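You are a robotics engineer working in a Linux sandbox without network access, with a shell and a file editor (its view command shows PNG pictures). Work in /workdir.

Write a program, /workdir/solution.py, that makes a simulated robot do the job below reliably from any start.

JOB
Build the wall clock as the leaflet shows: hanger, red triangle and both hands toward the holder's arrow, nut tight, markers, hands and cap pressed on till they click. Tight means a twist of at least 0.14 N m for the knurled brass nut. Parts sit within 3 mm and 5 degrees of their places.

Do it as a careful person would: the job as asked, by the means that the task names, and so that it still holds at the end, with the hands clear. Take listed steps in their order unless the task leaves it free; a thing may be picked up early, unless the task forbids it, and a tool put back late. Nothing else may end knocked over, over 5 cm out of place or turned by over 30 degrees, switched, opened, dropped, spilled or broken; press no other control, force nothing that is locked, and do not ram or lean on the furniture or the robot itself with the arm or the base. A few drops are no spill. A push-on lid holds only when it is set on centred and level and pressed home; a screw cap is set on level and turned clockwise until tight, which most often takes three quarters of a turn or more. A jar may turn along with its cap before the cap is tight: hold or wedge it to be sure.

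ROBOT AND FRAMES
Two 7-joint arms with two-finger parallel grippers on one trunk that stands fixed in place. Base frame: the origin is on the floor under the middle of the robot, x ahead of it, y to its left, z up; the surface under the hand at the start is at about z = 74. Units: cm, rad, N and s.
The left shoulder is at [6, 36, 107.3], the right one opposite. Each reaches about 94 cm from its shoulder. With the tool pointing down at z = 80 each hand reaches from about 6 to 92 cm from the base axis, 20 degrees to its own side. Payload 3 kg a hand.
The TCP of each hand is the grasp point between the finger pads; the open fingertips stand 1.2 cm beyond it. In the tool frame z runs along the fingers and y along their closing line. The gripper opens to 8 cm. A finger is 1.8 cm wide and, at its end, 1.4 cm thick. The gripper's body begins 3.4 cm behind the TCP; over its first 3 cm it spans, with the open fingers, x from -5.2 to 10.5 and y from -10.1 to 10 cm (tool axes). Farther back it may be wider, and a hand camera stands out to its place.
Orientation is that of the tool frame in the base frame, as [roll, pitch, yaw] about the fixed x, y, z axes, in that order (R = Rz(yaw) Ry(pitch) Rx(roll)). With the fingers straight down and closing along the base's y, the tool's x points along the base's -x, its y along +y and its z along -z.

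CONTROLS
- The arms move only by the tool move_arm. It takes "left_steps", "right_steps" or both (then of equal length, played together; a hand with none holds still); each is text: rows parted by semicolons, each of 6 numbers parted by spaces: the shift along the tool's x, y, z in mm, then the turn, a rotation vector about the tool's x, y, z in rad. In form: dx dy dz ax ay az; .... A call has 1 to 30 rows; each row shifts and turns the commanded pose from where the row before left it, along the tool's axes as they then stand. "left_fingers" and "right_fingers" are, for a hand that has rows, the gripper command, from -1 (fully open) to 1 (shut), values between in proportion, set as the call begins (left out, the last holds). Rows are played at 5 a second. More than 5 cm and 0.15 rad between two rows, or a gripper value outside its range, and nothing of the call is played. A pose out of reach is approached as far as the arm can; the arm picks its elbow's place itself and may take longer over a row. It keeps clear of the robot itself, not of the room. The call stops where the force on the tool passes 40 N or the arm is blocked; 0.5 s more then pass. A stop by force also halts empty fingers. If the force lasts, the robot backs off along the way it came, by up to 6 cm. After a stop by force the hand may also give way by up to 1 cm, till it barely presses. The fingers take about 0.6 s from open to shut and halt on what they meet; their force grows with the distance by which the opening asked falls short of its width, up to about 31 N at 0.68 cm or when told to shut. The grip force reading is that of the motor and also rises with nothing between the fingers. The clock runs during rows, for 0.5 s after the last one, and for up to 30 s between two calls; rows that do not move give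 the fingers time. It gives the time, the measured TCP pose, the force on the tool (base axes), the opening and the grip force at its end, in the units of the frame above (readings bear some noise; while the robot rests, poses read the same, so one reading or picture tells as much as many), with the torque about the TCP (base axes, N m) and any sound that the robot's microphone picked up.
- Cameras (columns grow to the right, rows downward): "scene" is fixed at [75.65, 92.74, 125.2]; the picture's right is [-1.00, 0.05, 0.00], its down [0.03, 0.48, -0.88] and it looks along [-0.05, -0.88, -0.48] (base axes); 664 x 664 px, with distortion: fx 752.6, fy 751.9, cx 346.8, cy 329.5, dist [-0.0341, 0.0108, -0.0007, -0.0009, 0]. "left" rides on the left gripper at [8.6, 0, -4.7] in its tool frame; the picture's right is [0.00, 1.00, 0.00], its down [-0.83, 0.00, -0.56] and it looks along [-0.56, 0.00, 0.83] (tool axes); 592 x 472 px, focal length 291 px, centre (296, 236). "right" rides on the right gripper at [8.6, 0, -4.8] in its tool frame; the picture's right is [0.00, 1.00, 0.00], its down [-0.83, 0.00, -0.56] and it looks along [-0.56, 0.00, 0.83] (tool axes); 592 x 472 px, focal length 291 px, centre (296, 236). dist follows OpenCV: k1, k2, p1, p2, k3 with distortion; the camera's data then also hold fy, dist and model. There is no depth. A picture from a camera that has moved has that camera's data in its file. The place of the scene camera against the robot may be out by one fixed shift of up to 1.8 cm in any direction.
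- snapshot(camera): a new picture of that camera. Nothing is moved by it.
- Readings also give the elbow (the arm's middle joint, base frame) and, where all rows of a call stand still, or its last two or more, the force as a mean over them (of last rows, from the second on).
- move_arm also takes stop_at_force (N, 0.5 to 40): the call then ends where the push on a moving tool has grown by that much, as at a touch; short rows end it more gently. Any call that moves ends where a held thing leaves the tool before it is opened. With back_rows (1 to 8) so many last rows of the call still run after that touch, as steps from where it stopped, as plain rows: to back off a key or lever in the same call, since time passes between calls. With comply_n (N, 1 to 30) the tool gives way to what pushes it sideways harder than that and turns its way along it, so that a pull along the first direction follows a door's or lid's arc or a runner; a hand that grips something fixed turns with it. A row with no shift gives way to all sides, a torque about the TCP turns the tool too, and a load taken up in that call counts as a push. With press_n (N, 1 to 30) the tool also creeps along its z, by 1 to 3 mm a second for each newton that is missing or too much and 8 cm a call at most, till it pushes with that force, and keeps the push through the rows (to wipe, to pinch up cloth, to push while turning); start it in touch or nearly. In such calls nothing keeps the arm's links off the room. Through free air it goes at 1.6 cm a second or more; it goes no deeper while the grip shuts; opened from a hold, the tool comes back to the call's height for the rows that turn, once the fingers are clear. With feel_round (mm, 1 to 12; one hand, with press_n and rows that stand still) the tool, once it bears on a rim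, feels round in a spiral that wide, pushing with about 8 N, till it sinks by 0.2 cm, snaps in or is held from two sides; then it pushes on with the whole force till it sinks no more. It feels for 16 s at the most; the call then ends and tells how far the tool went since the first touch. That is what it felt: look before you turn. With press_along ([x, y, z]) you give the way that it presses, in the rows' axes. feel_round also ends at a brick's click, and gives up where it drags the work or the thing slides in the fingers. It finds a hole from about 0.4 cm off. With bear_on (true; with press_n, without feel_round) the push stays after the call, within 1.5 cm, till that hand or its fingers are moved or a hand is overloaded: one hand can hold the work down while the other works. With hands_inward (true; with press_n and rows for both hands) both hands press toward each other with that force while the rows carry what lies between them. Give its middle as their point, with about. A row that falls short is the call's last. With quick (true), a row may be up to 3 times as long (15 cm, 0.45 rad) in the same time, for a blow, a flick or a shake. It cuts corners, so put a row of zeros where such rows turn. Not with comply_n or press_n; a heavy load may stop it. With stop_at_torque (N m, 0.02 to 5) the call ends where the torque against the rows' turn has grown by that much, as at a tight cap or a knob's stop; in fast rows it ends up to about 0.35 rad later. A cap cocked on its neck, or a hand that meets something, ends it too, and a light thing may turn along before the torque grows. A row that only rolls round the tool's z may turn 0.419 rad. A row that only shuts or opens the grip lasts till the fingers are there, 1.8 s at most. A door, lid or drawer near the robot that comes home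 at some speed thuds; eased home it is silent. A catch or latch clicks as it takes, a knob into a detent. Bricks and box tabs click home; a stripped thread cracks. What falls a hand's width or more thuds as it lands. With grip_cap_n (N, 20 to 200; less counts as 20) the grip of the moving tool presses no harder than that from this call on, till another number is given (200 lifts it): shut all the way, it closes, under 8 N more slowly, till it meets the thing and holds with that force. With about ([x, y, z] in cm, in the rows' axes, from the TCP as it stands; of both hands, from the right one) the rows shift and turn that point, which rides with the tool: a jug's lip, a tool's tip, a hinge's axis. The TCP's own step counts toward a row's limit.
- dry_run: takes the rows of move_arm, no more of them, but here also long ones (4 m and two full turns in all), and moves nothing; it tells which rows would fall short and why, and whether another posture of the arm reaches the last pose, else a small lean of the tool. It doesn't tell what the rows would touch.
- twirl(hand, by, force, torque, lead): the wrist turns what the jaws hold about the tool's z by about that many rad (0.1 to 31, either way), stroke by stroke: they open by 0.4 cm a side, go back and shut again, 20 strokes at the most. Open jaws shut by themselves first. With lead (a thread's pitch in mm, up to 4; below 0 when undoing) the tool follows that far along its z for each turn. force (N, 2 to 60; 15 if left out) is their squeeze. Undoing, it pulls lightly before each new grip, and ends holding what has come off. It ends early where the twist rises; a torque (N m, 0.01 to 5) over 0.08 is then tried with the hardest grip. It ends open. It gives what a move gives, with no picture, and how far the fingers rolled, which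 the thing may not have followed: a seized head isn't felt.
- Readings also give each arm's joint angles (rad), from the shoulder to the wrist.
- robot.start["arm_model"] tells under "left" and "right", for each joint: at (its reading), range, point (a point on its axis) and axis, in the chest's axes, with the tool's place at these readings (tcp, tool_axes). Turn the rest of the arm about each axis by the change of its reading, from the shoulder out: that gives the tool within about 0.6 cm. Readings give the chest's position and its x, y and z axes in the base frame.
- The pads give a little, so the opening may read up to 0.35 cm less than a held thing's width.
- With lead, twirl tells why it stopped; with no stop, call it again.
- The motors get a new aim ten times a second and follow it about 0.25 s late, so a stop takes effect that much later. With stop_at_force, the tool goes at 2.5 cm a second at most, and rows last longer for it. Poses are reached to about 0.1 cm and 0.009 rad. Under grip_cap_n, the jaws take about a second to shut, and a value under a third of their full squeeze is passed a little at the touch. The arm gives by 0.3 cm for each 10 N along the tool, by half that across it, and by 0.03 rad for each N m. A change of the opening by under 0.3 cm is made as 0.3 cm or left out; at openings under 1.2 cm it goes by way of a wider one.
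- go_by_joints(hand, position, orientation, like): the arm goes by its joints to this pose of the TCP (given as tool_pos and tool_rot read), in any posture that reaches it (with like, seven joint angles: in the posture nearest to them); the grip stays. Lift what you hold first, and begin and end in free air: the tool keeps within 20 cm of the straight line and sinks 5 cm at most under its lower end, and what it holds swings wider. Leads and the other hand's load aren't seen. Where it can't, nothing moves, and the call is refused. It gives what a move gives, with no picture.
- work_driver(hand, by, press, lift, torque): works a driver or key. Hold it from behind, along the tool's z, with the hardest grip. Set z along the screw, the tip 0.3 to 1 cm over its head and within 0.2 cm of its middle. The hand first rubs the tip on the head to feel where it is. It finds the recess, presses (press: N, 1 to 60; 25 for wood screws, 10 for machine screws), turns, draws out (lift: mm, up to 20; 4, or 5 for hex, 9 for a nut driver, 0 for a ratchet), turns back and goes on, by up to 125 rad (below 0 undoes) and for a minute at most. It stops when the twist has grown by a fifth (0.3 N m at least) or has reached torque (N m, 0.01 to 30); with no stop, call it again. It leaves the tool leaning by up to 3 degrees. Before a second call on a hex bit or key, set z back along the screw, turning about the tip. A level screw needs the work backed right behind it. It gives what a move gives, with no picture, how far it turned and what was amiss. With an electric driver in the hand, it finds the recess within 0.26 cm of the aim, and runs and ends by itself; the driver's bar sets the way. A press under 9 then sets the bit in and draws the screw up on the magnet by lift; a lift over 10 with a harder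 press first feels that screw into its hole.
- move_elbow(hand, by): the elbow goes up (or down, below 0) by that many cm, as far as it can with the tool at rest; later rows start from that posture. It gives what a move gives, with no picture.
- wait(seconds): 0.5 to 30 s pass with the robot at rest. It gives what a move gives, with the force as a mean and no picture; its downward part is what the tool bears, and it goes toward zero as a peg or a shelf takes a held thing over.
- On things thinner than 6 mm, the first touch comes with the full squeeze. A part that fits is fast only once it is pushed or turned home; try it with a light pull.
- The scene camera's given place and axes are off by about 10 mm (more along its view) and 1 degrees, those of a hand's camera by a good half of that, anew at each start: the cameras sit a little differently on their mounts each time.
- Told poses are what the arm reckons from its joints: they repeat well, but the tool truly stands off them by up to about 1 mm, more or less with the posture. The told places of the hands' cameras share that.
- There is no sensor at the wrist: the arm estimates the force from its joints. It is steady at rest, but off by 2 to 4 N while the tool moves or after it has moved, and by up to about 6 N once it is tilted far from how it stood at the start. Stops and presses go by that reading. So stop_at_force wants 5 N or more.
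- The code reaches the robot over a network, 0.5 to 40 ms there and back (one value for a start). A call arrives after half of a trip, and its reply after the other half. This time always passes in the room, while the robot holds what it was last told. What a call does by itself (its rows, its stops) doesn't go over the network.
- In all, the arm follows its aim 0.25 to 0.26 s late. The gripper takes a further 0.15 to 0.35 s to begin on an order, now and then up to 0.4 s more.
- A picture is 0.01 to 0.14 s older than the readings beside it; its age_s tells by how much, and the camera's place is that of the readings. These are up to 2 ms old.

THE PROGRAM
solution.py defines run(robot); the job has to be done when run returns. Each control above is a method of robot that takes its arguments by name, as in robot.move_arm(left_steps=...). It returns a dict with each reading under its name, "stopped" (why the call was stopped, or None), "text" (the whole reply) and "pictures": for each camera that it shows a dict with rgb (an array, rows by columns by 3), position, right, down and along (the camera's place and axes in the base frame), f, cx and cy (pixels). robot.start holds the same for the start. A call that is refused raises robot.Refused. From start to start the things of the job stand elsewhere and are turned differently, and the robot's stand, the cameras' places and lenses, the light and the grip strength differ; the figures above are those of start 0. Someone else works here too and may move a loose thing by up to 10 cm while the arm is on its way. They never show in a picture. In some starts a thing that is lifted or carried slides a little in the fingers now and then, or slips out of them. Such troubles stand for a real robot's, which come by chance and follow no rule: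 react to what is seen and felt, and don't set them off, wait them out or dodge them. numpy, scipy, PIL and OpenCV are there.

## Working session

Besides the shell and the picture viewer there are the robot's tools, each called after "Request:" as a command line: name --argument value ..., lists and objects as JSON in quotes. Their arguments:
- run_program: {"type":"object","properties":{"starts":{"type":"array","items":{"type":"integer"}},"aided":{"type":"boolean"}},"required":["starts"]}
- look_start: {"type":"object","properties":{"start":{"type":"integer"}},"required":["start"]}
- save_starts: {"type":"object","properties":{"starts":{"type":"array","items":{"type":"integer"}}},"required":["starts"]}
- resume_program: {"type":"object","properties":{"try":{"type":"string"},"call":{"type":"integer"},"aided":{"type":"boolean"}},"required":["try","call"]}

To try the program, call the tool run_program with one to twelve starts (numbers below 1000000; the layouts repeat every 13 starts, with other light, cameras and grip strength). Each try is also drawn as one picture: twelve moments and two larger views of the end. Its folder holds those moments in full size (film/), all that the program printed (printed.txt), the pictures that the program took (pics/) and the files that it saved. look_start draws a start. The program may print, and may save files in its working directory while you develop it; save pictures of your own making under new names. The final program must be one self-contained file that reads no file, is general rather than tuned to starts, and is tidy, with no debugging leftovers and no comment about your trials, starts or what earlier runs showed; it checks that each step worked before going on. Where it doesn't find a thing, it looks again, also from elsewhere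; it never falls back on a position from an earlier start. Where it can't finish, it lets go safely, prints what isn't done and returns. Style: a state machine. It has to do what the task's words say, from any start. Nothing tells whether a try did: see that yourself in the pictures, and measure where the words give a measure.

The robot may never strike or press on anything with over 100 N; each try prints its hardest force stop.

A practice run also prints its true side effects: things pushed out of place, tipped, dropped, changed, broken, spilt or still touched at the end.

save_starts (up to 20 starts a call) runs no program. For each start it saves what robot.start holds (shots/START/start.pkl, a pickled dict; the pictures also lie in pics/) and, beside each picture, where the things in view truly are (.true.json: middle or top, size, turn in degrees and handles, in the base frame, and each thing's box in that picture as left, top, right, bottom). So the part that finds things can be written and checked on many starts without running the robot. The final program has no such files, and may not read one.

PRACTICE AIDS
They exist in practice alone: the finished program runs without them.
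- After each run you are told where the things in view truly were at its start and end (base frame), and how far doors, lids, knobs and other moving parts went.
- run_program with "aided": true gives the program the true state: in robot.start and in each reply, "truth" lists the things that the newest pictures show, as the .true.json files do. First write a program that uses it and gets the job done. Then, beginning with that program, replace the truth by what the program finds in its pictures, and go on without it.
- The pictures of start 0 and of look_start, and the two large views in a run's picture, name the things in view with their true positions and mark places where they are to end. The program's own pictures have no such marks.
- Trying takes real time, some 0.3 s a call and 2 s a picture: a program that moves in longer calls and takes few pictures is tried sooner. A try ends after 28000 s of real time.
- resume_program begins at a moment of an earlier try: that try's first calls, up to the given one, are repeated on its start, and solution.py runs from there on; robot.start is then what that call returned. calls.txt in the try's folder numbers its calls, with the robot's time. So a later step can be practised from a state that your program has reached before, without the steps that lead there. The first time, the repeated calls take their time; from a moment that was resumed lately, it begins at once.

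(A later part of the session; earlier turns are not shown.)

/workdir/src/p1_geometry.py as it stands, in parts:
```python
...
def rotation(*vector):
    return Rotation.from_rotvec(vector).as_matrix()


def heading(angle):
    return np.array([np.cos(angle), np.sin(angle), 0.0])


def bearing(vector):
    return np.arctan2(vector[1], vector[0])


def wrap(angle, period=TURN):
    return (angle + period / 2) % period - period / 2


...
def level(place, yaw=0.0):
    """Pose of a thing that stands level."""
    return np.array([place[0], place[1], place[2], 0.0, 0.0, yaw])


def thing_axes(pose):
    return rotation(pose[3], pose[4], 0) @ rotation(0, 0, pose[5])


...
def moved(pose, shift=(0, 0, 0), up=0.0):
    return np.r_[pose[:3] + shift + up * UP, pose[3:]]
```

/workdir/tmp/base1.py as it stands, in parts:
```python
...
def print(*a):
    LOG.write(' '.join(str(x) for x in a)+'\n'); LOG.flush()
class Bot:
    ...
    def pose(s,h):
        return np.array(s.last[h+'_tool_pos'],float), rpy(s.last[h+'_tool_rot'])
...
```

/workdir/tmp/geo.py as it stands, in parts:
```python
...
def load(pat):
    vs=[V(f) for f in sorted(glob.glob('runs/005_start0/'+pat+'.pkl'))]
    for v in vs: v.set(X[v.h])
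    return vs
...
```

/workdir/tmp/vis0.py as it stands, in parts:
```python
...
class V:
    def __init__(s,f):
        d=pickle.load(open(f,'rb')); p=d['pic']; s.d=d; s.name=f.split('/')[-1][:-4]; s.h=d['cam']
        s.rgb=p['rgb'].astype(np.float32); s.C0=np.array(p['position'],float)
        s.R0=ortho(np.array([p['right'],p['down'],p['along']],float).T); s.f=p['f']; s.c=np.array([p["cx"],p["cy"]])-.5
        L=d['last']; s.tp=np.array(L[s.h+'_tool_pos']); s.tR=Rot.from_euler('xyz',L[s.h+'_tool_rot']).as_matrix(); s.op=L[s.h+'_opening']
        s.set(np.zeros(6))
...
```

View /workdir/tmp/a.png

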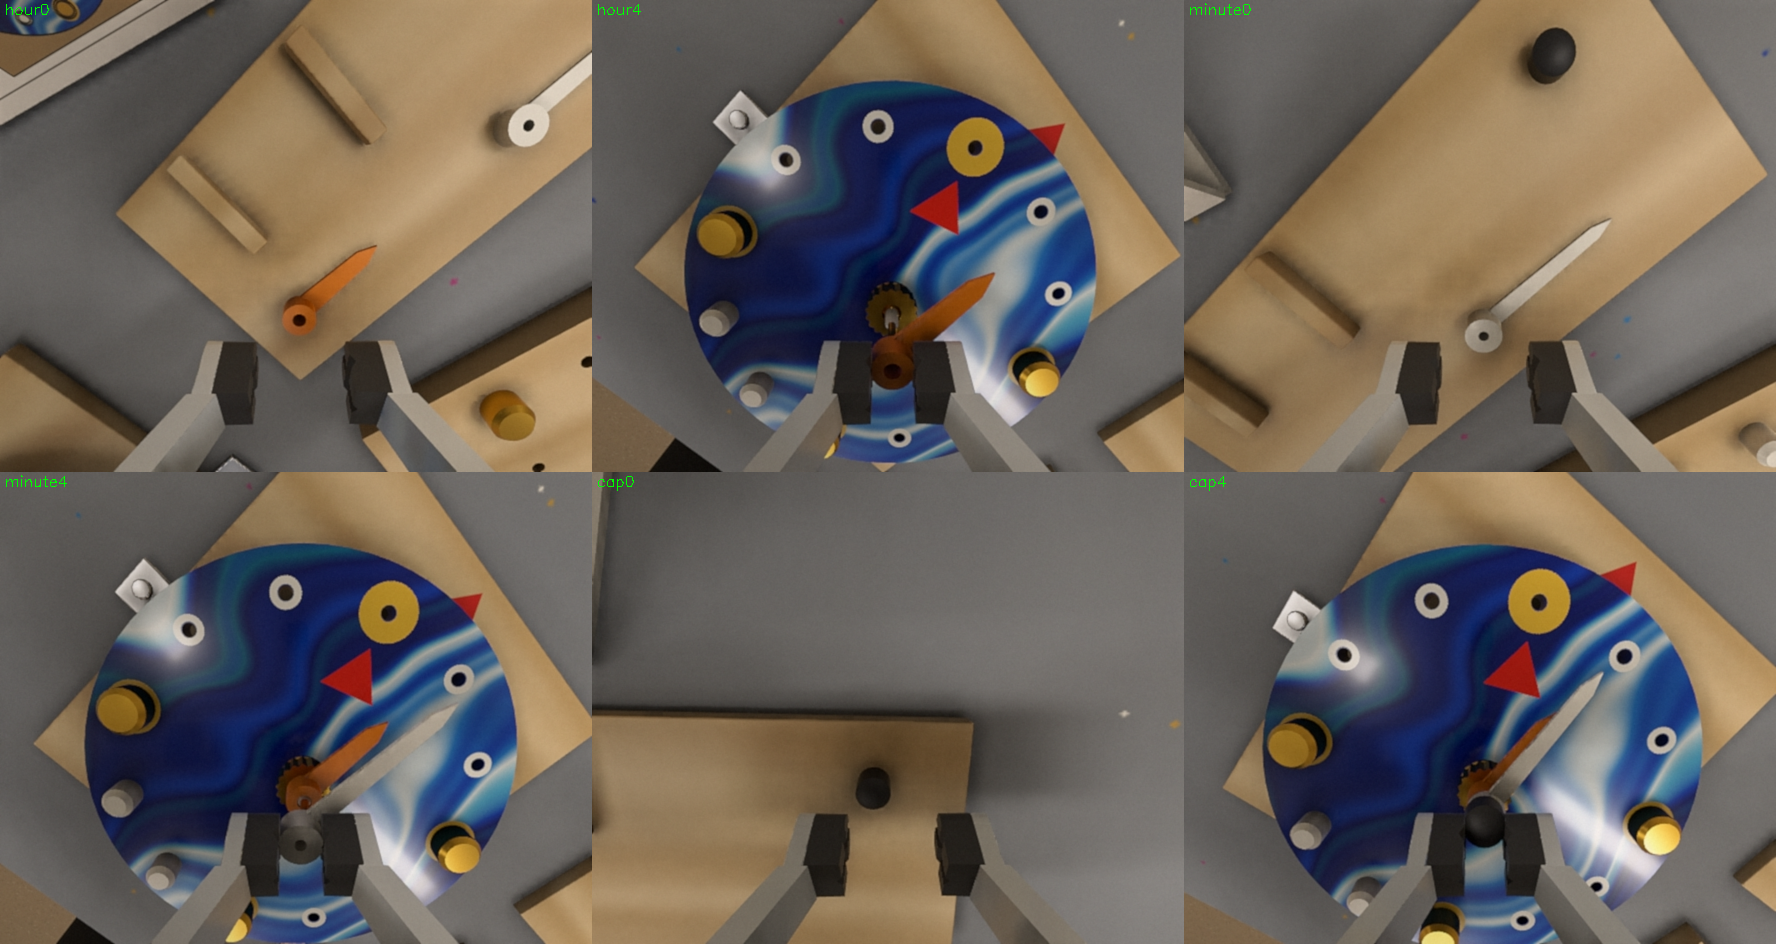

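```bash
cd /workdir; cat > src/p2_shapes.py <<'E'
# ------------------------------------------------------------------------- outlines of things

# An edge between two faces (elevations of their normals, in degrees) counts only where it
# stands against the background.  An edge given without faces always counts.
FOOT, BRIM = (-90, 0), (0, 90)


class Shape:
    """The edges of a thing in its own frame.  Level edges run counter-clockwise."""

    def __init__(self, tint=None):
        self.tint = tint
        self.points = np.zeros((0, 3))
        self.tangents = np.zeros((0, 3))
        self.normals = np.zeros((0, 2, 3))
        self.walls = []

    def _add(self, points, tangents, faces):
        rise = np.radians(faces or (90, -90))[None, :, None]
        normals = np.cos(rise) * np.cross(tangents, UP)[:, None] + np.sin(rise) * UP
        self.points = np.vstack([self.points, points])
        self.tangents = np.vstack([self.tangents, tangents])
        self.normals = np.vstack([self.normals, normals])
        return self

    def ring(self, radius, z, faces=None, centre=(0, 0), count=32):
        angle = np.arange(count) * TURN / count
        cos, sin, zero = np.cos(angle), np.sin(angle), np.zeros(count)
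        points = np.c_[centre[0] + radius * cos, centre[1] + radius * sin, zero + z]
        return self._add(points, np.c_[-sin, cos, zero], faces)

    def line(self, start, end, z, faces=None, count=12):
        start, end = np.r_[start, z], np.r_[end, z]
        share = 0.05 + 0.9 * (np.arange(count)[:, None] + 0.5) / count
        along = (end - start) / np.linalg.norm(end - start)
        return self._add(start + share * (end - start), np.tile(along, (count, 1)), faces)

    def polygon(self, corners, z, faces=None, count=12):
        for start, end in zip(corners, corners[1:] + corners[:1]):
            self.line(start, end, z, faces, count)
        return self

    def wall(self, radius, low, high, centre=(0, 0), count=5):
        """The two flanks of an upright cylinder."""
        heights = low + (high - low) * (np.arange(count) + 0.5) / count
        self.walls.append((radius, np.r_[centre, 0.0], heights))
        return self

    def tube(self, radius, height, bore):
        return self.ring(radius, height).ring(bore, height, count=20) \
            .ring(radius, 0, FOOT).wall(radius, 0, height)

    def stud(self, profile, centre=(0, 0), count=32):
        """A convex turned body; the profile lists (radius, z) from its foot to its top."""
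        steps = np.diff(profile, axis=0)
        rises = [-90, *np.degrees(np.arctan2(-steps[:, 0], steps[:, 1])), 90]
        for k, (radius, z) in enumerate(profile):
            self.ring(radius, z, (rises[k], rises[k + 1]), centre, count)
        return self.wall(*profile[0], profile[1][1], centre)

    def outline(self, eye):
        """Points and tangents of the edges that an eye sees, all in the thing's frame."""
        facing = (self.normals * (eye - self.points)[:, None]).sum(2)
        seen = facing[:, 0] * facing[:, 1] < 0
        points, tangents = [self.points[seen]], [self.tangents[seen]]
        for radius, centre, heights in self.walls:
            away = gap(eye, centre)
            if away > radius + 0.15 * abs(eye[2]):
                for sign in (1, -1):
                    flank = heading(bearing(eye - centre) + sign * np.arccos(radius / away))
                    points.append(centre + radius * flank + heights[:, None] * UP)
                    tangents.append(np.tile(UP, (len(heights), 1)))
        return np.vstack(points), np.vstack(tangents)


def rectangle(length, width):
    x, y = length / 2, width / 2
    return [(x, -y), (x, y), (-x, y), (-x, -y)]


def disc(radius, centre=(0, 0)):
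    return [np.add(centre, radius * heading(a)[:2]) for a in np.arange(24) * TURN / 24]


E
cat > src/p4_vision.py <<'E'
# ------------------------------------------------------------------------------------- vision

CAMERA = np.array([8.6, 0.0, -4.72])                      # nominal mount, in the tool frame
CAMERA_AXES = rotation(0, -0.5974, 0) @ rotation(0, 0, np.pi / 2)

# Hue (degrees), saturation and brightness, once the table has been made neutral and 1 bright.
COLOURS = {
    "wood": ((18, 52), (0.24, 1.0), (0.45, 9)),
    "red": ((-22, 14), (0.3, 1.0), (0.3, 9)),
    "orange": ((12, 31), (0.62, 1.0), (0.3, 9)),
    "brass": ((31, 56), (0.56, 1.0), (0.25, 9)),
    "steel": ((-999, 999), (0.0, 0.2), (0.4, 1.5)),
    "white": ((-999, 999), (0.0, 0.2), (0.75, 9)),
    "black": ((-999, 999), (0.0, 0.45), (0.0, 0.5)),
    "blue": ((175, 270), (0.25, 1.0), (0.1, 9)),
}


def likeness(rgb, colour):
    """How much each pixel is of a colour, from 0 to 1."""
    hue, saturation, value = np.moveaxis(cv2.cvtColor(rgb, cv2.COLOR_RGB2HSV), -1, 0)
    channels = ((hue + 60) % 360 - 60, saturation, value)
    share = 1.0
    for x, (low, high), soft in zip(channels, COLOURS[colour], (5, 0.08, 0.15)):
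        share = share * np.clip(1 + np.minimum(x - low, high - x) / soft, 0, 1)
    return share.astype(np.float32)


def table_colour(rgb):
    """The colour of the table, which fills most of an overview."""
    pixels = rgb[:280:3, ::3].reshape(-1, 3).astype(np.float32) + 1
    colour = np.median(pixels, 0)
    for _ in range(3):
        stray = np.ptp(pixels / colour, axis=1) + 0.3 * np.abs((pixels / colour).mean(1) - 1)
        colour = np.median(pixels[stray < np.median(stray)], 0)
    return colour.astype(np.float32)


class View:
    """A hand camera's picture, with the camera's place corrected by its mount error."""

    def __init__(self, picture, hand, opening, white, mount):
        self.rgb = np.asarray(picture["rgb"], np.float32) / white
        self.hand, self.opening = hand, opening
        self.focal = picture["f"]
        self.centre = np.array([picture["cx"], picture["cy"]]) - 0.5
        self.told_eye = np.array(picture["position"], float)
        u, _, vt = np.linalg.svd(np.array([picture["right"], picture["down"], picture["along"]]).T)
        self.told_axes = u @ vt
        self.set_mount(mount)
        self.free = self._beside_fingers()

    def set_mount(self, mount):
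        self.eye = self.told_eye + self.told_axes @ mount[:3]
        self.axes = self.told_axes @ rotation(*mount[3:6])

    def _beside_fingers(self):
        free = np.zeros(self.rgb.shape[:2], np.uint8)
        free[3:(432 if self.opening > 3.5 else -3), 3:-3] = 1
        pad = [(x, y, z) for x in (-1.0, 1.0) for y in (0.03, 1.3) for z in (-0.7, 1.25)]
        link = [(x, y, z) for x in (-1.2, 1.3) for y, z in ((0.2, -0.5), (1.5, -0.3), (1.5, -3.4), (4.6, -3.4))]
        for side in (1, -1):
            for body in (pad, link):
                corners = (np.array(body) + [0, self.opening / 2, 0]) * [1, side, 1]
                hull = cv2.convexHull(np.round(self.project(self.from_tool(corners))).astype(np.int32))
                cv2.fillConvexPoly(free, hull, 0)
        return free

    def from_tool(self, points):
        """Base frame places of tool frame points, as the told camera place has them."""
        return (np.asarray(points) - CAMERA) @ CAMERA_AXES @ self.told_axes.T + self.told_eye

    def project(self, points):
        seen = (points - self.eye) @ self.axes
        return seen[..., :2] / np.maximum(seen[..., 2:], 0.1) * self.focal + self.centre

    def cast(self, pixel, z):
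        """Where the ray of a pixel meets a level plane."""
        ray = self.axes @ np.r_[(pixel - self.centre) / self.focal, 1.0]
        return self.eye + ray * (z - self.eye[2]) / ray[2]

    def scale(self, place):
        """Pixels per cm at a place."""
        return self.focal / max((place[:3] - self.eye) @ self.axes[:, 2], 1.0)

    def sample(self, pixels, image=None):
        pixels = np.asarray(pixels, np.float32)
        return cv2.remap(self.rgb if image is None else image, pixels, None, cv2.INTER_LINEAR)

    def sees(self, pixels):
        return self.sample(pixels[None], self.free)[0] > 0

    def share(self, points, colour):
        """How much the points that are in view are of a colour."""
        pixels = self.project(np.asarray(points))
        pixels = pixels[self.sees(pixels)]
        return float(likeness(self.sample(pixels[None]), colour).mean()) if len(pixels) else 0.0

    def across(self, points, tangents):
        """Pixels of edge points, and the picture's directions across the edges."""
        pixels = self.project(points)
        along = self.project(points + 0.01 * tangents) - pixels
        normals = np.c_[-along[:, 1], along[:, 0]]
        return pixels, normals / np.maximum(np.linalg.norm(normals, axis=1, keepdims=True), 1e-9)

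    def edges(self, pixels, normals, reach, tint=None):
        """The strongest edge within reach of each pixel, and whether there is one."""
        steps = np.arange(-reach - 2, reach + 2.01, 0.5)
        along = np.c_[normals[:, 1], -normals[:, 0]][:, None]
        line = pixels[:, None] + steps[None, :, None] * normals[:, None]
        profile = sum(self.sample(line + k * along) for k in (-0.8, 0, 0.8)) / 3
        slope = 2 * gaussian_filter1d(profile, 1.5, axis=1, order=1)
        strength = np.linalg.norm(slope, axis=2) if tint is None else slope @ np.array(tint)
        best = np.argmax(strength[:, 4:-4], 1) + 4
        before, peak, after = (strength[np.arange(len(best)), best + k] for k in (-1, 0, 1))
        bend = np.minimum(before - 2 * peak + after, -1e-9)
        found = (peak >= before) & (peak >= after) & (peak > 0.025)
        offset = steps[best] + 0.25 * np.clip((before - after) / bend, -1, 1)
        return pixels + offset[:, None] * normals, found


def visible_outline(view, shape, pose):
    """A shape's edge points that the view shows: in its frame, as pixels, and their normals."""
    axes = thing_axes(pose)
    points, tangents = shape.outline((view.eye - pose[:3]) @ axes)
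    pixels, normals = view.across(points @ axes.T + pose[:3], tangents @ axes.T)
    seen = view.sees(pixels)
    return points[seen], pixels[seen], normals[seen]


def match(view, colour, patches, near, radius, yaws=(0.0,), cell=0.1, rim=0.4):
    """Where a level patch of a colour, set off from what is round it, fits best.

    Returns the pose and a score from 0 (no contrast) to 1.
    """
    half = int((max(np.linalg.norm(p, axis=1).max() for p in patches) + rim) / cell) + 1
    span = int(radius / cell) + half
    grid = np.arange(-span, span + 1) * cell
    plane = np.dstack([*np.meshgrid(near[0] + grid, near[1] + grid), np.full((len(grid),) * 2, near[2])])
    pixels = view.project(plane)
    plan = likeness(view.sample(pixels), colour) * view.sample(pixels, view.free)
    brush = cv2.getStructuringElement(cv2.MORPH_ELLIPSE, (2 * round(rim / cell) + 1,) * 2)
    best = (level(near), -1.0)
    for yaw in yaws:
        inside = np.zeros((2 * half + 1,) * 2, np.float32)
        for patch in patches:
            corners = np.array(patch) @ rotation(0, 0, yaw)[:2, :2].T / cell + half
            cv2.fillPoly(inside, [np.round(16 * corners).astype(np.int32)], 1.0, shift=4)
        around = cv2.dilate(inside, brush) - inside
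        scores = cv2.matchTemplate(plan, inside / inside.sum() - around / around.sum(), cv2.TM_CCORR)
        _, score, _, (column, row) = cv2.minMaxLoc(scores)
        if score > best[1]:
            best = (level(plane[row + half, column + half], yaw), score)
    return best


def snap(view, shape, pose, radius):
    """Shifts a pose, by up to a radius, to where its outline lies on the most edges."""
    _, pixels, normals = visible_outline(view, shape, pose)
    if len(pixels) < 8:
        return pose
    smooth = cv2.GaussianBlur(view.rgb, (0, 0), 0.8)
    reach = max(2, int(radius * view.scale(pose)))
    shifts = np.mgrid[-reach:reach + 1, -reach:reach + 1].reshape(2, -1).T
    shifts = shifts[np.linalg.norm(shifts, axis=1) <= reach]
    spots = pixels[None] + shifts[:, None]
    slope = view.sample(spots + 0.7 * normals, smooth) - view.sample(spots - 0.7 * normals, smooth)
    score = np.sqrt(np.linalg.norm(slope, axis=2)).mean(1)
    return moved(pose, view.cast(view.project(pose[:3]) + shifts[np.argmax(score)], pose[2]) - pose[:3])


def fit(views, shape, pose, spread, reach=(4, 2.5, 1.5, 1.5), place=None):
    """Lays a shape's outline on the edges in some views.

    spread tells how far each number of the pose may be off (0 holds it); place, if given,
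    turns those numbers into a pose.  Returns them, and the share of the outline found.
    """
    place = place or (lambda numbers: numbers)
    start, spread = np.array(pose, float), np.array(spread, float)
    loose = spread > 0
    numbers, support = start.copy(), 0.0
    for pixels_off in reach:
        sightings, expected = [], 0
        for view in views:
            points, pixels, normals = visible_outline(view, shape, place(numbers))
            if len(points):
                edge, found = view.edges(pixels, normals, pixels_off, shape.tint)
                sightings.append((view, points[found], edge[found], normals[found]))
                expected += len(points)
        if sum(len(sighting[1]) for sighting in sightings) < 10:
            return start, 0.0

        def misses(change):
            numbers[loose] = start[loose] + change * spread[loose]
            now = place(numbers)
            off = np.concatenate([((view.project(on(now, points)) - edge) * normals).sum(1)
                                  for view, points, edge, normals in sightings])
            width = max(0.4, pixels_off / 4)
            return np.r_[np.sign(off) * width * np.sqrt(np.log1p((off / width) ** 2)), change]

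        result = least_squares(misses, (numbers - start)[loose] / spread[loose], xtol=1e-4, ftol=1e-4)
        support = np.count_nonzero(np.abs(misses(result.x)[:-loose.sum()]) < 0.5) / expected
    return numbers, support


E
cat > tmp/h.py <<'E'
import glob,pickle,sys,time,types
import numpy as np, cv2
np.set_printoptions(precision=3,suppress=True,linewidth=170)
SRC=''.join(open(f).read() for f in sorted(glob.glob('/workdir/src/p*.py')))
exec(compile(SRC,'clock','exec'))
def old(f,white=None,mount=np.zeros(6)):
    d=pickle.load(open(f,'rb')); h=d['cam']; L=d['last']
    if white is None: white=table_colour(d['pic']['rgb'])
    v=View(d['pic'],None,L[h+'_opening'],white,mount); v.truth={t['name']:t for t in d.get('truth',[])}; v.white=white; v.d=d
    return v
def draw(v,items,crop=None,S=2,mask=False,gain=1.):
    im=np.clip(v.rgb*130*gain,0,255)
    if mask: im=im*(0.6+.4*v.free[...,None])+[0,60,0]*(1-v.free[...,None])
    im=cv2.resize(im.astype(np.uint8),None,fx=S,fy=S,interpolation=cv2.INTER_CUBIC)
    for sh,p in items:
        _,px,_=visible_outline(v,sh,p)
        for q in px: cv2.circle(im,tuple(np.round(((q+.5)*S-.5)*4).astype(int)),4,(0,255,0),-1,cv2.LINE_AA,2)
    if crop is not None:
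        c=(v.project(crop[0][:3])*S).astype(int); r=int(crop[1]*S); im=cv2.copyMakeBorder(im,2000,2000,2000,2000,0)[2000+c[1]-r:2000+c[1]+r,2000+c[0]-r:2000+c[0]+r]
    return im
def save(ims,cols,f='/workdir/tmp/a.png'):
    H=max(i.shape[0] for i in ims);W=max(i.shape[1] for i in ims); rows=(len(ims)+cols-1)//cols
    M=np.zeros((rows*H,cols*W,3),np.uint8)
    for k,i in enumerate(ims): M[k//cols*H:k//cols*H+i.shape[0],k%cols*W:k%cols*W+i.shape[1]]=i
    cv2.imwrite(f,M[...,::-1])
E
cat > tmp/t1.py <<'E'
from h import *
print(CAMERA_AXES)
X={'left':np.r_[0.061,0.184,0.853,np.radians([0.079,0.193,0.098])],'right':np.r_[-0.181,0.029,0.279,np.radians([0.143,0.277,0.134])]}
W=np.float32([115,115,115])
vs=[old('runs/019_start13/R0.pkl',mount=X['right']),old('runs/018_start0/hour0.pkl',W,X['right']),old('runs/018_start0/hour4.pkl',W,X['right']),old('runs/016_start0/k0_1.pkl',W,X['left'])]
save([draw(v,[],S=1.5,mask=True) for v in vs],2)
E
python tmp/t1.py
```

```text
[[ 0.    -0.827 -0.562]
 [ 1.     0.     0.   ]
 [ 0.    -0.562  0.827]]
```

View /workdir/tmp/a.png

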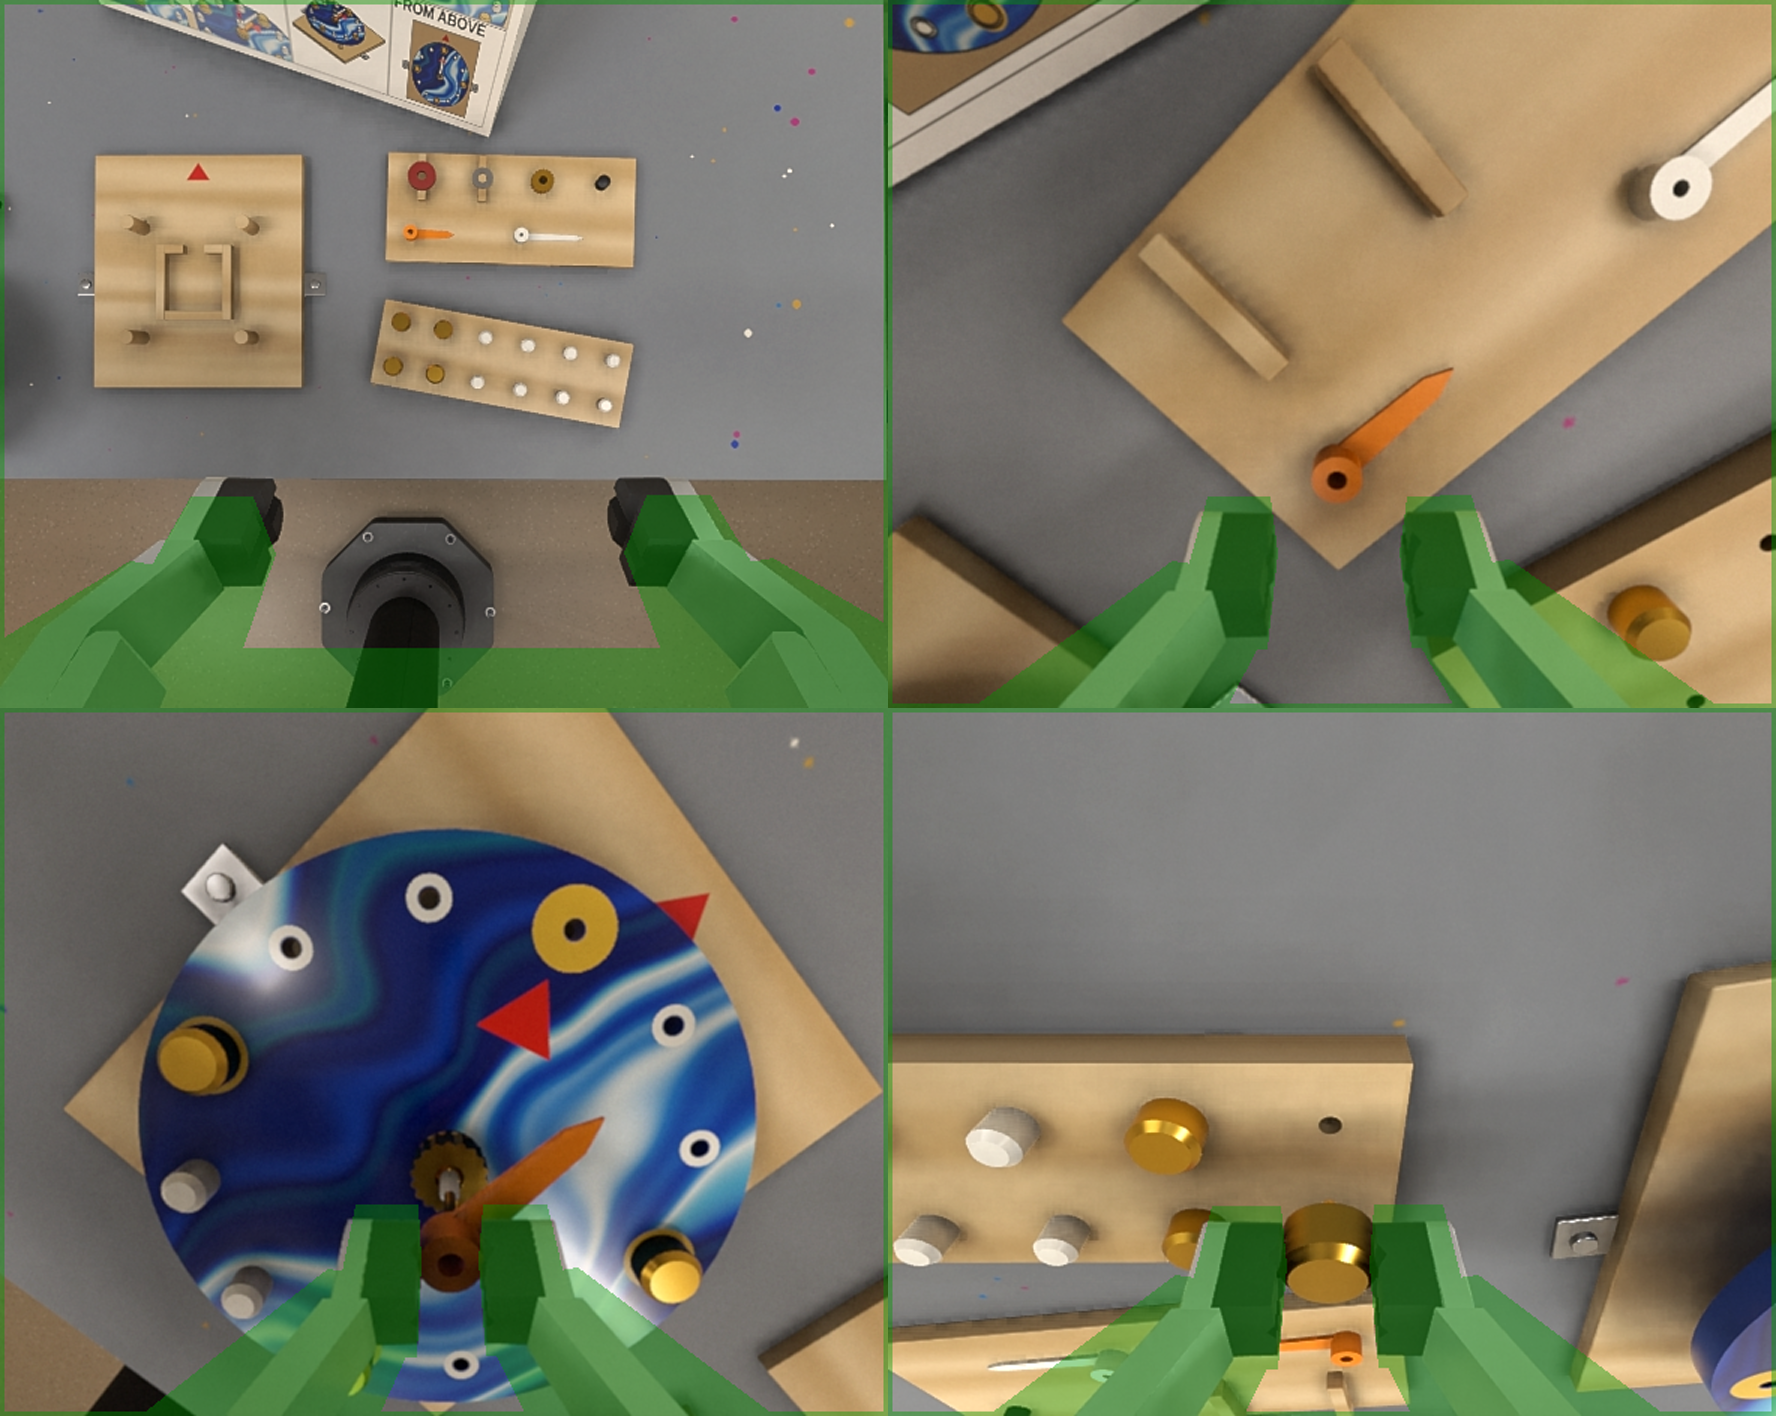

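```bash
cd /workdir; sed -i 's/for y in (0.03, 1.3)/for y in (0.03, 1.5)/; s/(4.6, -3.4))/(4.0, -3.4))/' src/p4_vision.py
cat > tmp/t2.py <<'E'
from h import *
X={'left':np.r_[0.061,0.184,0.853,np.radians([0.079,0.193,0.098])],'right':np.r_[-0.181,0.029,0.279,np.radians([0.143,0.277,0.134])]}
W=np.float32([115,115,115])
def plan(v,p,L=4,Wd=1.2,S=110,x0=-1.2):
    A,B=np.meshgrid(np.arange(x0,L,1/S),-np.arange(-Wd,Wd,1/S)); P=on(p,np.dstack([A,B,0*A]))
    im=np.clip(cv2.remap(v.rgb,v.project(P).astype('f'),None,cv2.INTER_CUBIC)*140,0,255).astype(np.uint8)
    for x in np.arange(-1,L,.5): cv2.line(im,(int((x-x0)*S),0),(int((x-x0)*S),20 if x%1==0 else 10),(0,255,0))
    for y in np.arange(-1,1.1,.25): cv2.line(im,(0,int((Wd-y)*S)),(im.shape[1],int((Wd-y)*S)),(0,255,0)) if abs(y)==.5 else None
    return im
ims=[]
for f,P,bore in (('hour0',[77.96,-6.55,74.8],.273),('minute0',[77.7,-17.55,74.8],.171)):
    v=old(f'runs/018_start0/{f}.pkl',W,X['right']); sh=Shape().tube(.7,.8,bore)
    p=snap(v,sh,level(P,np.radians(-92)),.4); p,s=fit([v],sh,p,[.3,.3,0,0,0,0]); print(p,s)
    ims.append(plan(v,moved(p,up=.15),7))
save(ims,1)
ims=[]
v=old('runs/018_start0/cap0.pkl',W,X['right']); v2=old('runs/018_start0/minute0.pkl',W,X['right']); v3=old('runs/018_start0/cap1.pkl',W,X['right'])
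for prof in ([(.65,0),(.65,.8),(.45,1.1)],[(.65,0),(.65,.7),(.55,.92),(.3,1.06),(.1,1.1)],[(.65,0),(.65,.55),(.58,.8),(.4,1.0),(.15,1.1)]):
    sh=Shape().stud(prof); p=snap(v,sh,level([82.9,-25.7,74.8]),.4); p,s=fit([v,v2,v3],sh,p,[.3,.3,.1,0,0,0]); print(p,s)
    ims+=[draw(u,[(sh,p)],(p+[0,0,.5,0,0,0],36),4,gain=1.7) for u in (v,v2,v3)]
v=old('runs/016_start0/k0_1.pkl',W,X['left']); v2=old('runs/018_start0/hour0.pkl',W,X['right'])
G=Shape().stud([(.95,0),(.95,.8),(.75,1.)]).ring(.75,1.,(45,-90)); Wt=Shape().stud([(.65,0),(.65,.8),(.45,1.)])
for u,sh,P in ((v,G,[68.2,-9.8,75.4]),(v,Wt,[67.5,-13.9,75.4]),(v2,G,[68.2,-9.8,75.4])):
    p=snap(u,sh,level(P),.4); p,s=fit([u],sh,p,[.3,.3,0,0,0,0]); print(p,s); ims.append(draw(u,[(sh,p)],(p+[0,0,.5,0,0,0],36),4))
save(ims,6,'tmp/b.png')
a,b=cv2.imread('tmp/a.png'),cv2.imread('tmp/b.png'); save([a[...,::-1],b[...,::-1]],1)
E
python tmp/t2.py
```

```text
[77.952 -6.611 74.8    0.     0.    -1.606] 0.8961038961038961
[ 77.653 -17.602  74.8     0.      0.     -1.606] 0.8571428571428571
[ 83.279 -25.52   74.785   0.      0.      0.   ] 0.16666666666666666
[ 83.102 -25.461  74.739   0.      0.      0.   ] 0.20634920634920634
[ 83.156 -25.562  74.767   0.      0.      0.   ] 0.15079365079365079
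[68.346 -9.763 75.4    0.     0.     0.   ] 0.9310344827586207
[ 67.612 -13.959  75.4     0.      0.      0.   ] 0.5714285714285714
[68.178 -9.915 75.4    0.     0.     0.   ] 0.9076923076923077
```

View /workdir/tmp/a.png

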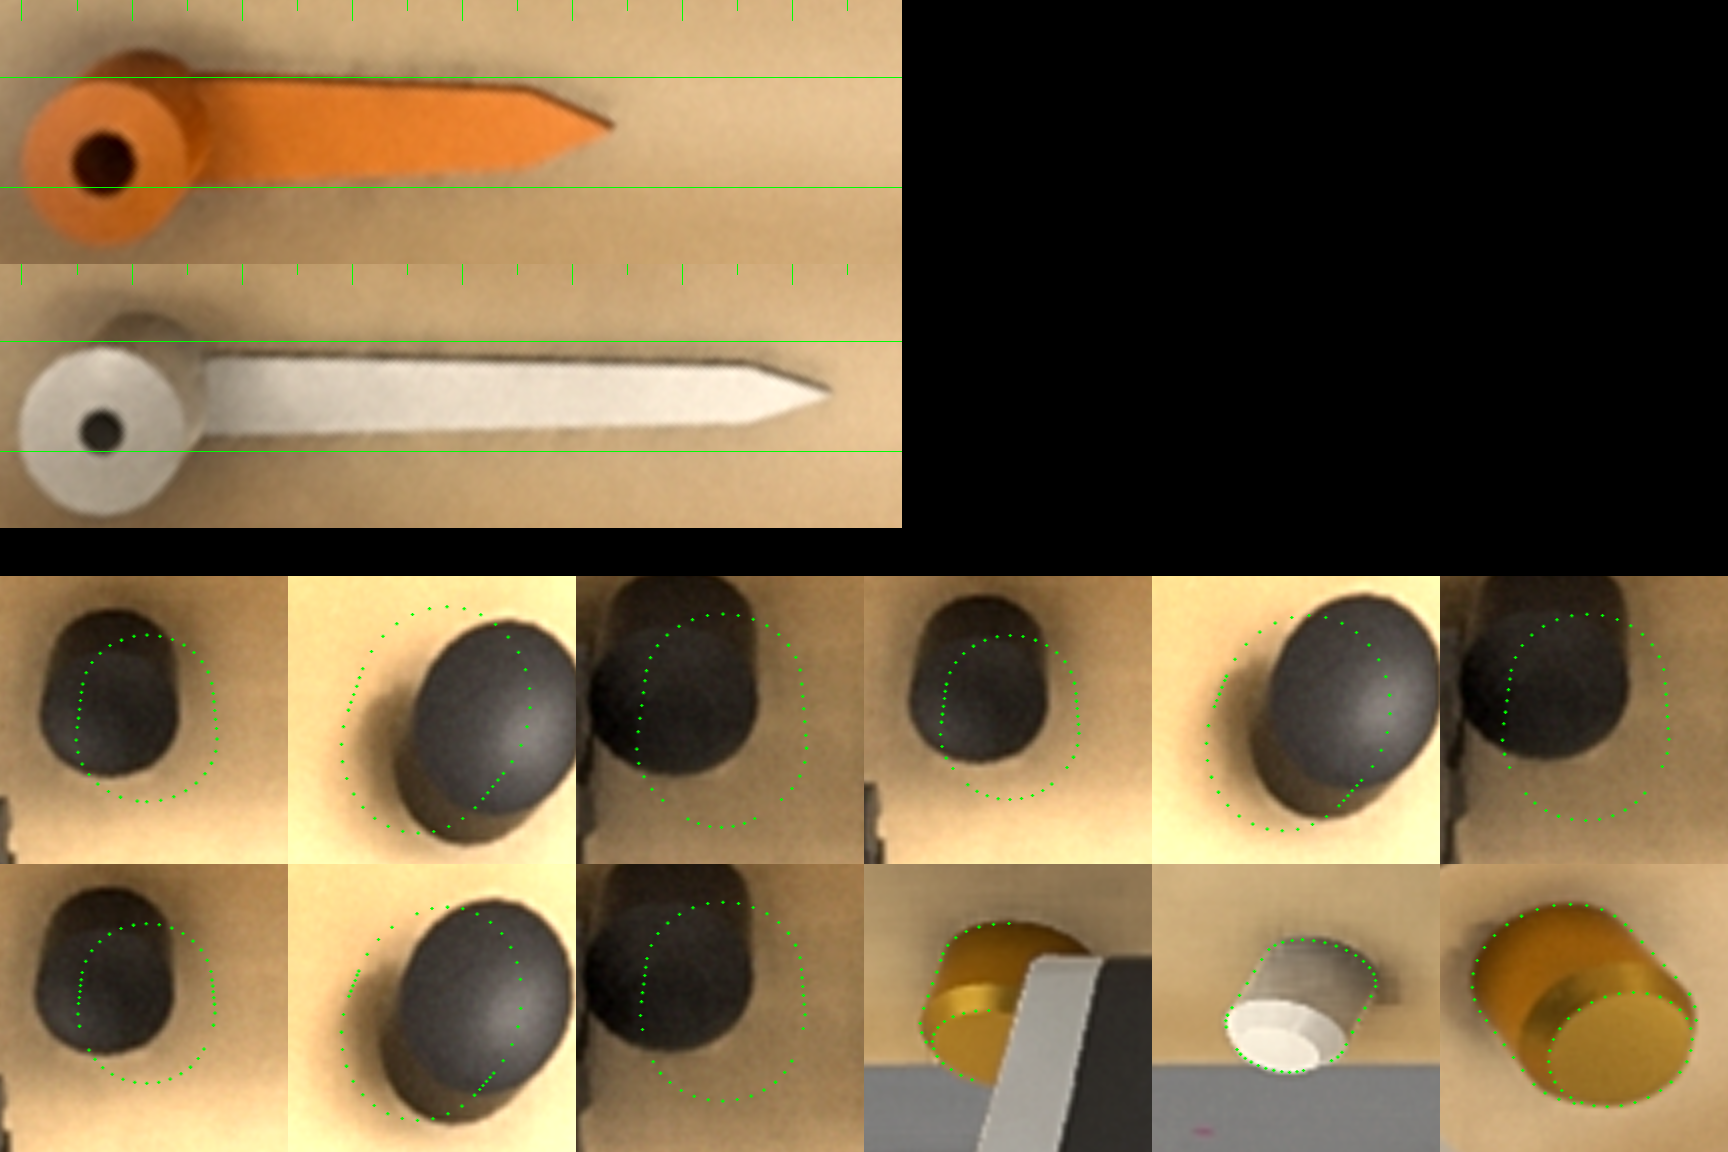

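```bash
cd /workdir; cat > src/p3_kit.py <<'E'
# ------------------------------------------------- the kit (heights are above the table's top)

WARM, DARK = (0.7, 0.0, -0.7), (-0.58, -0.58, -0.58)      # how wood and rubber differ from the rest

HOLDER_TOP = 0.87
HOLDER_FACE = rectangle(23.54, 21.05)
HOLDER = Shape(WARM).polygon(HOLDER_FACE, 0, BRIM, count=25)
POCKET = np.array([-1.25, 0.0, 0.03])                     # in the holder's frame; x is the arrow
ARROW = np.array([[9.5, 0.5, 0], [9.5, -0.5, 0], [10.2, 0, 0]])

SHAFT_BRASS, SHAFT_SLEEVE, SHAFT_TIP = 4.2, 5.25, 6.7     # their tops, above the movement's foot
MOVEMENT_FACE = rectangle(5.6, 5.6)
MOVEMENT = Shape().polygon(MOVEMENT_FACE, 2.0, BRIM, 16).wall(0.395, 2.3, 4.1).wall(0.26, 4.4, 5.2)
MOVEMENT_FREE = Shape().polygon(MOVEMENT_FACE, 2.0, BRIM, 16).polygon(MOVEMENT_FACE, 0, FOOT, 16)
HANGER = Shape().line((3.2, -0.8), (5.2, -0.8), 0.1).line((5.2, -0.8), (5.2, 0.8), 0.1) \
    .line((5.2, 0.8), (3.2, 0.8), 0.1).ring(0.4, 0.1, centre=(4.2, 0), count=12)

DIAL_RADIUS, DIAL_THICK = 9.5, 1.0
DIAL_STAND, DIAL_SEAT = 7.0, 4.3                          # its face, on the stand and in place
TRIANGLE = [(4.27, -1.22), (6.36, 0.0), (4.27, 1.22)]
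HOLES = np.array([7.8 * heading(k * TURN / 12) for k in range(12)])
GOLD_HOLES = (0, 3, 6, 9)
PIN = 0.75


def marker_profile(radius, z=0.0):
    return [(radius, z), (radius, z + 0.8), (radius - 0.2, z + 1.0)]


def marker_shape(radius):
    return Shape().stud(marker_profile(radius)).ring(radius, 0.8, FOOT).ring(radius - 0.2, 1.0, (45, -90))


def dial_shape(filled=(), bare=False):
    """The dial, with its face's middle as origin and markers standing in some holes."""
    shape = Shape().ring(DIAL_RADIUS, 0, BRIM, count=120).ring(DIAL_RADIUS, -DIAL_THICK, FOOT, count=120)
    for k, hole in enumerate(HOLES[:, :2]):
        gold = k in GOLD_HOLES
        if k in filled:
            shape.ring(0.75 if gold else 0.45, 1.08, (45, -90), hole, 12)
            shape.ring(0.95 if gold else 0.65, 0.88, None, hole, 12)
        else:
            shape.ring(1.17 if gold else 0.62, 0, None, hole, 16).ring(0.285, 0, None, hole, 10)
    return (shape.ring(0.43, 0, count=16) if bare else shape).polygon(TRIANGLE, 0, count=6)


@dataclass
class Tray:
    name: str
    face: list
    top: float


BOARD = Tray("parts board", rectangle(25, 11), 0.8)
BLOCK = Tray("marker block", rectangle(25, 8.4), 1.4)


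@dataclass
class Part:
    """A small part, with the middle of its underside as origin."""
    name: str
    colour: str
    radius: float
    height: float
    shape: Shape
    tray: Tray
    slots: list                    # where it lies, in the tray's frame
    seat: float                    # where it ends
    bite: float                    # how far below its top the fingertips reach
    blade: list = field(default_factory=list)


def clock_hand(name, colour, bore, blade, slot, seat):
    (_, root), (shoulder, half), (tip, _) = blade
    corners = [(1.0, -root), (shoulder, -half), (tip, 0), (shoulder, half), (1.0, root)]
    shape = Shape().tube(0.7, 0.8, bore)
    for start, end, count in zip(corners, corners[1:], (14, 4, 4, 14)):
        shape.line(start, end, 0.15, BRIM, count).line(start, end, 0.08, FOOT, count)
    return Part(name, colour, 0.7, 0.8, shape, BOARD, [slot], seat, 0.6, corners)


SPACER = Part("red spacer", "red", 1.4, 0.4, Shape().tube(1.4, 0.4, 0.45), BOARD,
              [(-9, 2.75, 0.8)], 2.9, 0.65)
WASHER = Part("washer", "steel", 1.05, 0.16, Shape().ring(1.05, 0.16).ring(0.45, 0.16, count=20), BOARD,
              [(-3, 2.75, 0.8)], 4.3, 0.5)
NUT = Part("nut", "brass", 1.1, 0.8, Shape().tube(1.1, 0.8, 0.4), BOARD, [(3, 2.75, 0)], 4.46, 0.6)
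GOLD = Part("gold marker", "brass", 0.95, 1.0, marker_shape(0.95), BLOCK,
            [(-10.5 + 4.2 * k, y, 0) for k in (0, 1) for y in (-2.2, 2.2)], 4.36, 0.68)
WHITE = Part("white marker", "white", 0.65, 1.0, marker_shape(0.65), BLOCK,
             [(-10.5 + 4.2 * k, y, 0) for k in (2, 3, 4, 5) for y in (-2.2, 2.2)], 4.36, 0.68)
HOUR = clock_hand("hour hand", "orange", 0.273, [(0, 0.455), (3.55, 0.38), (4.38, 0)], (-10, -2.75, 0), 5.4)
MINUTE = clock_hand("minute hand", "white", 0.171, [(0, 0.35), (5.65, 0.27), (6.38, 0)], (1, -2.75, 0), 6.25)
CAP = Part("cap", "black", 0.65, 1.1, Shape().stud([(0.65, 0), (0.65, 0.8), (0.5, 0.99), (0.2, 1.09)]), BOARD,
           [(9, 2.75, 0)], 7.1, 0.85)


E
cat > src/p5_find.py <<'E'
# ----------------------------------------------------------------------------- finding things

HALF_TURN = np.radians(np.arange(-90, 90, 3))
ROUGH = (8, 5, 3, 2)                                      # edge reaches from a coarse match on


def find_board(view, face, near, radius):
    """A wooden board whose top lies at the height of near; its yaw is known up to half a turn."""
    pose, score = match(view, "wood", [face], near, radius, HALF_TURN, cell=0.25, rim=0.75)
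    pose, support = fit([view], Shape(WARM).polygon(face, 0, count=20), pose, (1, 1, 0.5, 0, 0, 0.1), (3, 2, 1.5))
    return pose if score > 0.7 and support > 0.5 else None


def either_way(view, pose, points, colour):
    """The pose or its half turn, whichever shows a colour at some points; None if neither does."""
    turned = pose + [0, 0, 0, 0, 0, np.pi]
    first, second = (view.share(on(p, points), colour) for p in (pose, turned))
    return None if abs(first - second) < 0.15 else pose if first > second else turned


def find_holder(view, near, radius):
    pose = find_board(view, HOLDER_FACE, near, radius)
    if pose is None:
        return None
    arrow, _ = match(view, "red", [disc(0.7)], pose[:3], 11, rim=1.0, cell=0.2)
    pose[5] += np.pi * (abs(wrap(bearing(arrow - pose) - pose[5])) > np.pi / 2)
    pose[5] = wrap(pose[5])
    return pose if gap(arrow, on(pose, ARROW).mean(0)) < 1.5 else None


def find_dial(view, near, radius):
    """The dial without markers, its face at about the height of near."""
    pose, score = match(view, "blue", [disc(DIAL_RADIUS)], near, radius, cell=0.25, rim=1.0)
    if score < 0.3:
        return None
    pose = snap(view, Shape().ring(DIAL_RADIUS, 0, count=90), pose, 2.0)
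    rings = np.vstack([HOLES[k] + np.c_[disc(0.75), np.zeros(24)] for k in GOLD_HOLES])
    triangle = np.array([(4.7, 0.5, 0), (4.7, -0.5, 0), (4.7, 0, 0), (5.2, 0, 0), (5.7, 0, 0)])
    poses = [level(pose, yaw) for yaw in np.radians(np.arange(-180, 180, 1.5))]
    pose = max(poses, key=lambda p: view.share(on(p, rings), "wood") + view.share(on(p, triangle), "red"))
    pose, support = fit([view], dial_shape(bare=True), pose, (1, 1, 1, 0.01, 0.01, 0.1), (2.5, 2, 1.5, 1.5))
    return pose if support > 0.5 and view.share(on(pose, triangle), "red") > 0.2 else None


def find_movement(view, near, radius):
    """The movement on its foot at the height of near; its yaw is known up to a quarter turn."""
    pose, score = match(view, "black", [MOVEMENT_FACE], near[:3] + 1.6 * UP, radius,
                        HALF_TURN[15:45], cell=0.15, rim=0.9)
    pose = snap(view, MOVEMENT_FREE, moved(pose, up=-1.6), 1.2)
    pose, support = fit([view], MOVEMENT_FREE, pose, (1, 1, 0.1, 0, 0, 0.3), ROUGH)
    return pose if score > 0.5 and support > 0.5 else None


def face_hanger(views, pose):
    """Turns the movement's pose by quarter turns till its x points at the hanger."""
    poses = [pose + [0, 0, 0, 0, 0, k * np.pi / 2] for k in range(4)]
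    evidence = []
    for candidate in poses:
        seen = []
        for view in views:
            _, pixels, normals = visible_outline(view, HANGER, candidate)
            steps = np.arange(-3, 3.1, 0.5)[None, :, None] * normals[:, None]
            if len(pixels):
                profile = view.sample(pixels[:, None] + steps, cv2.GaussianBlur(view.rgb, (0, 0), 1.0))
                seen.extend(np.linalg.norm(profile[:, 3:] - profile[:, :-3], axis=2).max(1))
        evidence.append(np.percentile(seen, 40) if seen else 0.0)
    runner_up, best = np.argsort(evidence)[-2:]
    face_hanger.e = evidence
    return poses[best] if evidence[best] > 1.6 * evidence[runner_up] else None


def find_part(view, part, near, radius):
    """A small part that stands level at the height of near."""
    pose, score = match(view, part.colour, [disc(part.radius)], near[:3] + 0.8 * part.height * UP, radius, cell=0.06)
    pose = level(moved(pose, up=-0.8 * part.height))
    if part.blade:
        spine = np.linspace((1.2, 0, 0.15), (part.blade[1][0], 0, 0.15), 12)
        poses = [level(pose, yaw) for yaw in np.radians(np.arange(-180, 180, 1.5))]
        pose = max(poses, key=lambda p: view.share(on(p, spine), part.colour))
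    pose = snap(view, part.shape, pose, 0.45)
    pose, support = fit([view], part.shape, pose, (0.3, 0.3, 0, 0, 0, 0.1 * bool(part.blade)))
    find_part.e = (round(score, 2), round(support, 2))
    return pose if score > 0.25 and support > 0.4 else None


E
cat > tmp/t3.py <<'E'
from h import *
ims=[]
for s in range(13,25):
    L=old(f'runs/019_start{s}/L0.pkl'); R=old(f'runs/019_start{s}/R0.pkl'); T=L.truth
    t=time.time()
    hl=find_holder(L,np.array([72,15,74.87]),20); hr=find_holder(R,np.array([72,15,74.87]),20)
    d=find_dial(L,np.array([66,40,81.]),22); m=find_movement(L,np.array([78,40,74.]),22)
    b=find_board(R,BOARD.face,np.array([72,-14,74.8]),22); k=find_board(R,BLOCK.face,np.array([72,-14,75.4]),22)
    f=lambda p:None if p is None else np.round(np.r_[p[:3],np.degrees(p[5])],1).tolist()
    L1=old(f'runs/019_start{s}/L1.pkl',L.white); m1=find_movement(L1,m,3); mh=face_hanger([L1],m1)
    print(s,f(hl),f(hr),'dial',f(d),T['blue resin dial']['yaw']+90,'mov',f(m),f(mh),T['clock movement']['yaw']+90,np.array(face_hanger.e),f(b),f(k),'%.1f'%(time.time()-t))
    R2=old(f'runs/019_start{s}/R2.pkl',R.white)
    if b[5]>0: b[5]-=np.pi
    if k[5]>0: k[5]-=np.pi
    o=[]
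    for v in (R,R2):
      for P in (SPACER,WASHER,NUT,CAP,HOUR,MINUTE,GOLD,WHITE):
        if v is R2 and P.tray is BLOCK: continue
        tp=(b if P.tray is BOARD else k).copy(); tp[2]=74+P.tray.top
        q=on(tp,P.slots[0]); p=find_part(v,P,q,1.5); o.append(find_part.e)
        if v is R2 and p is not None and s in (13,16,20,23): ims.append(draw(v,[(P.shape,p)],(p,48),3))
    print('    ',' '.join('%.2f/%.2f'%e for e in o))
save(ims,6)
E
python tmp/t3.py
```

```text
Traceback (most recent call last):
  File "/workdir/tmp/t3.py", line 10, in <module>
    L1=old(f'runs/019_start{s}/L1.pkl',L.white); m1=find_movement(L1,m,3); mh=face_hanger([L1],m1)
                                                    ~~~~~~~~~~~~~^^^^^^^^
  File "clock", line 515, in find_movement
TypeError: 'NoneType' object is not subscriptable
```

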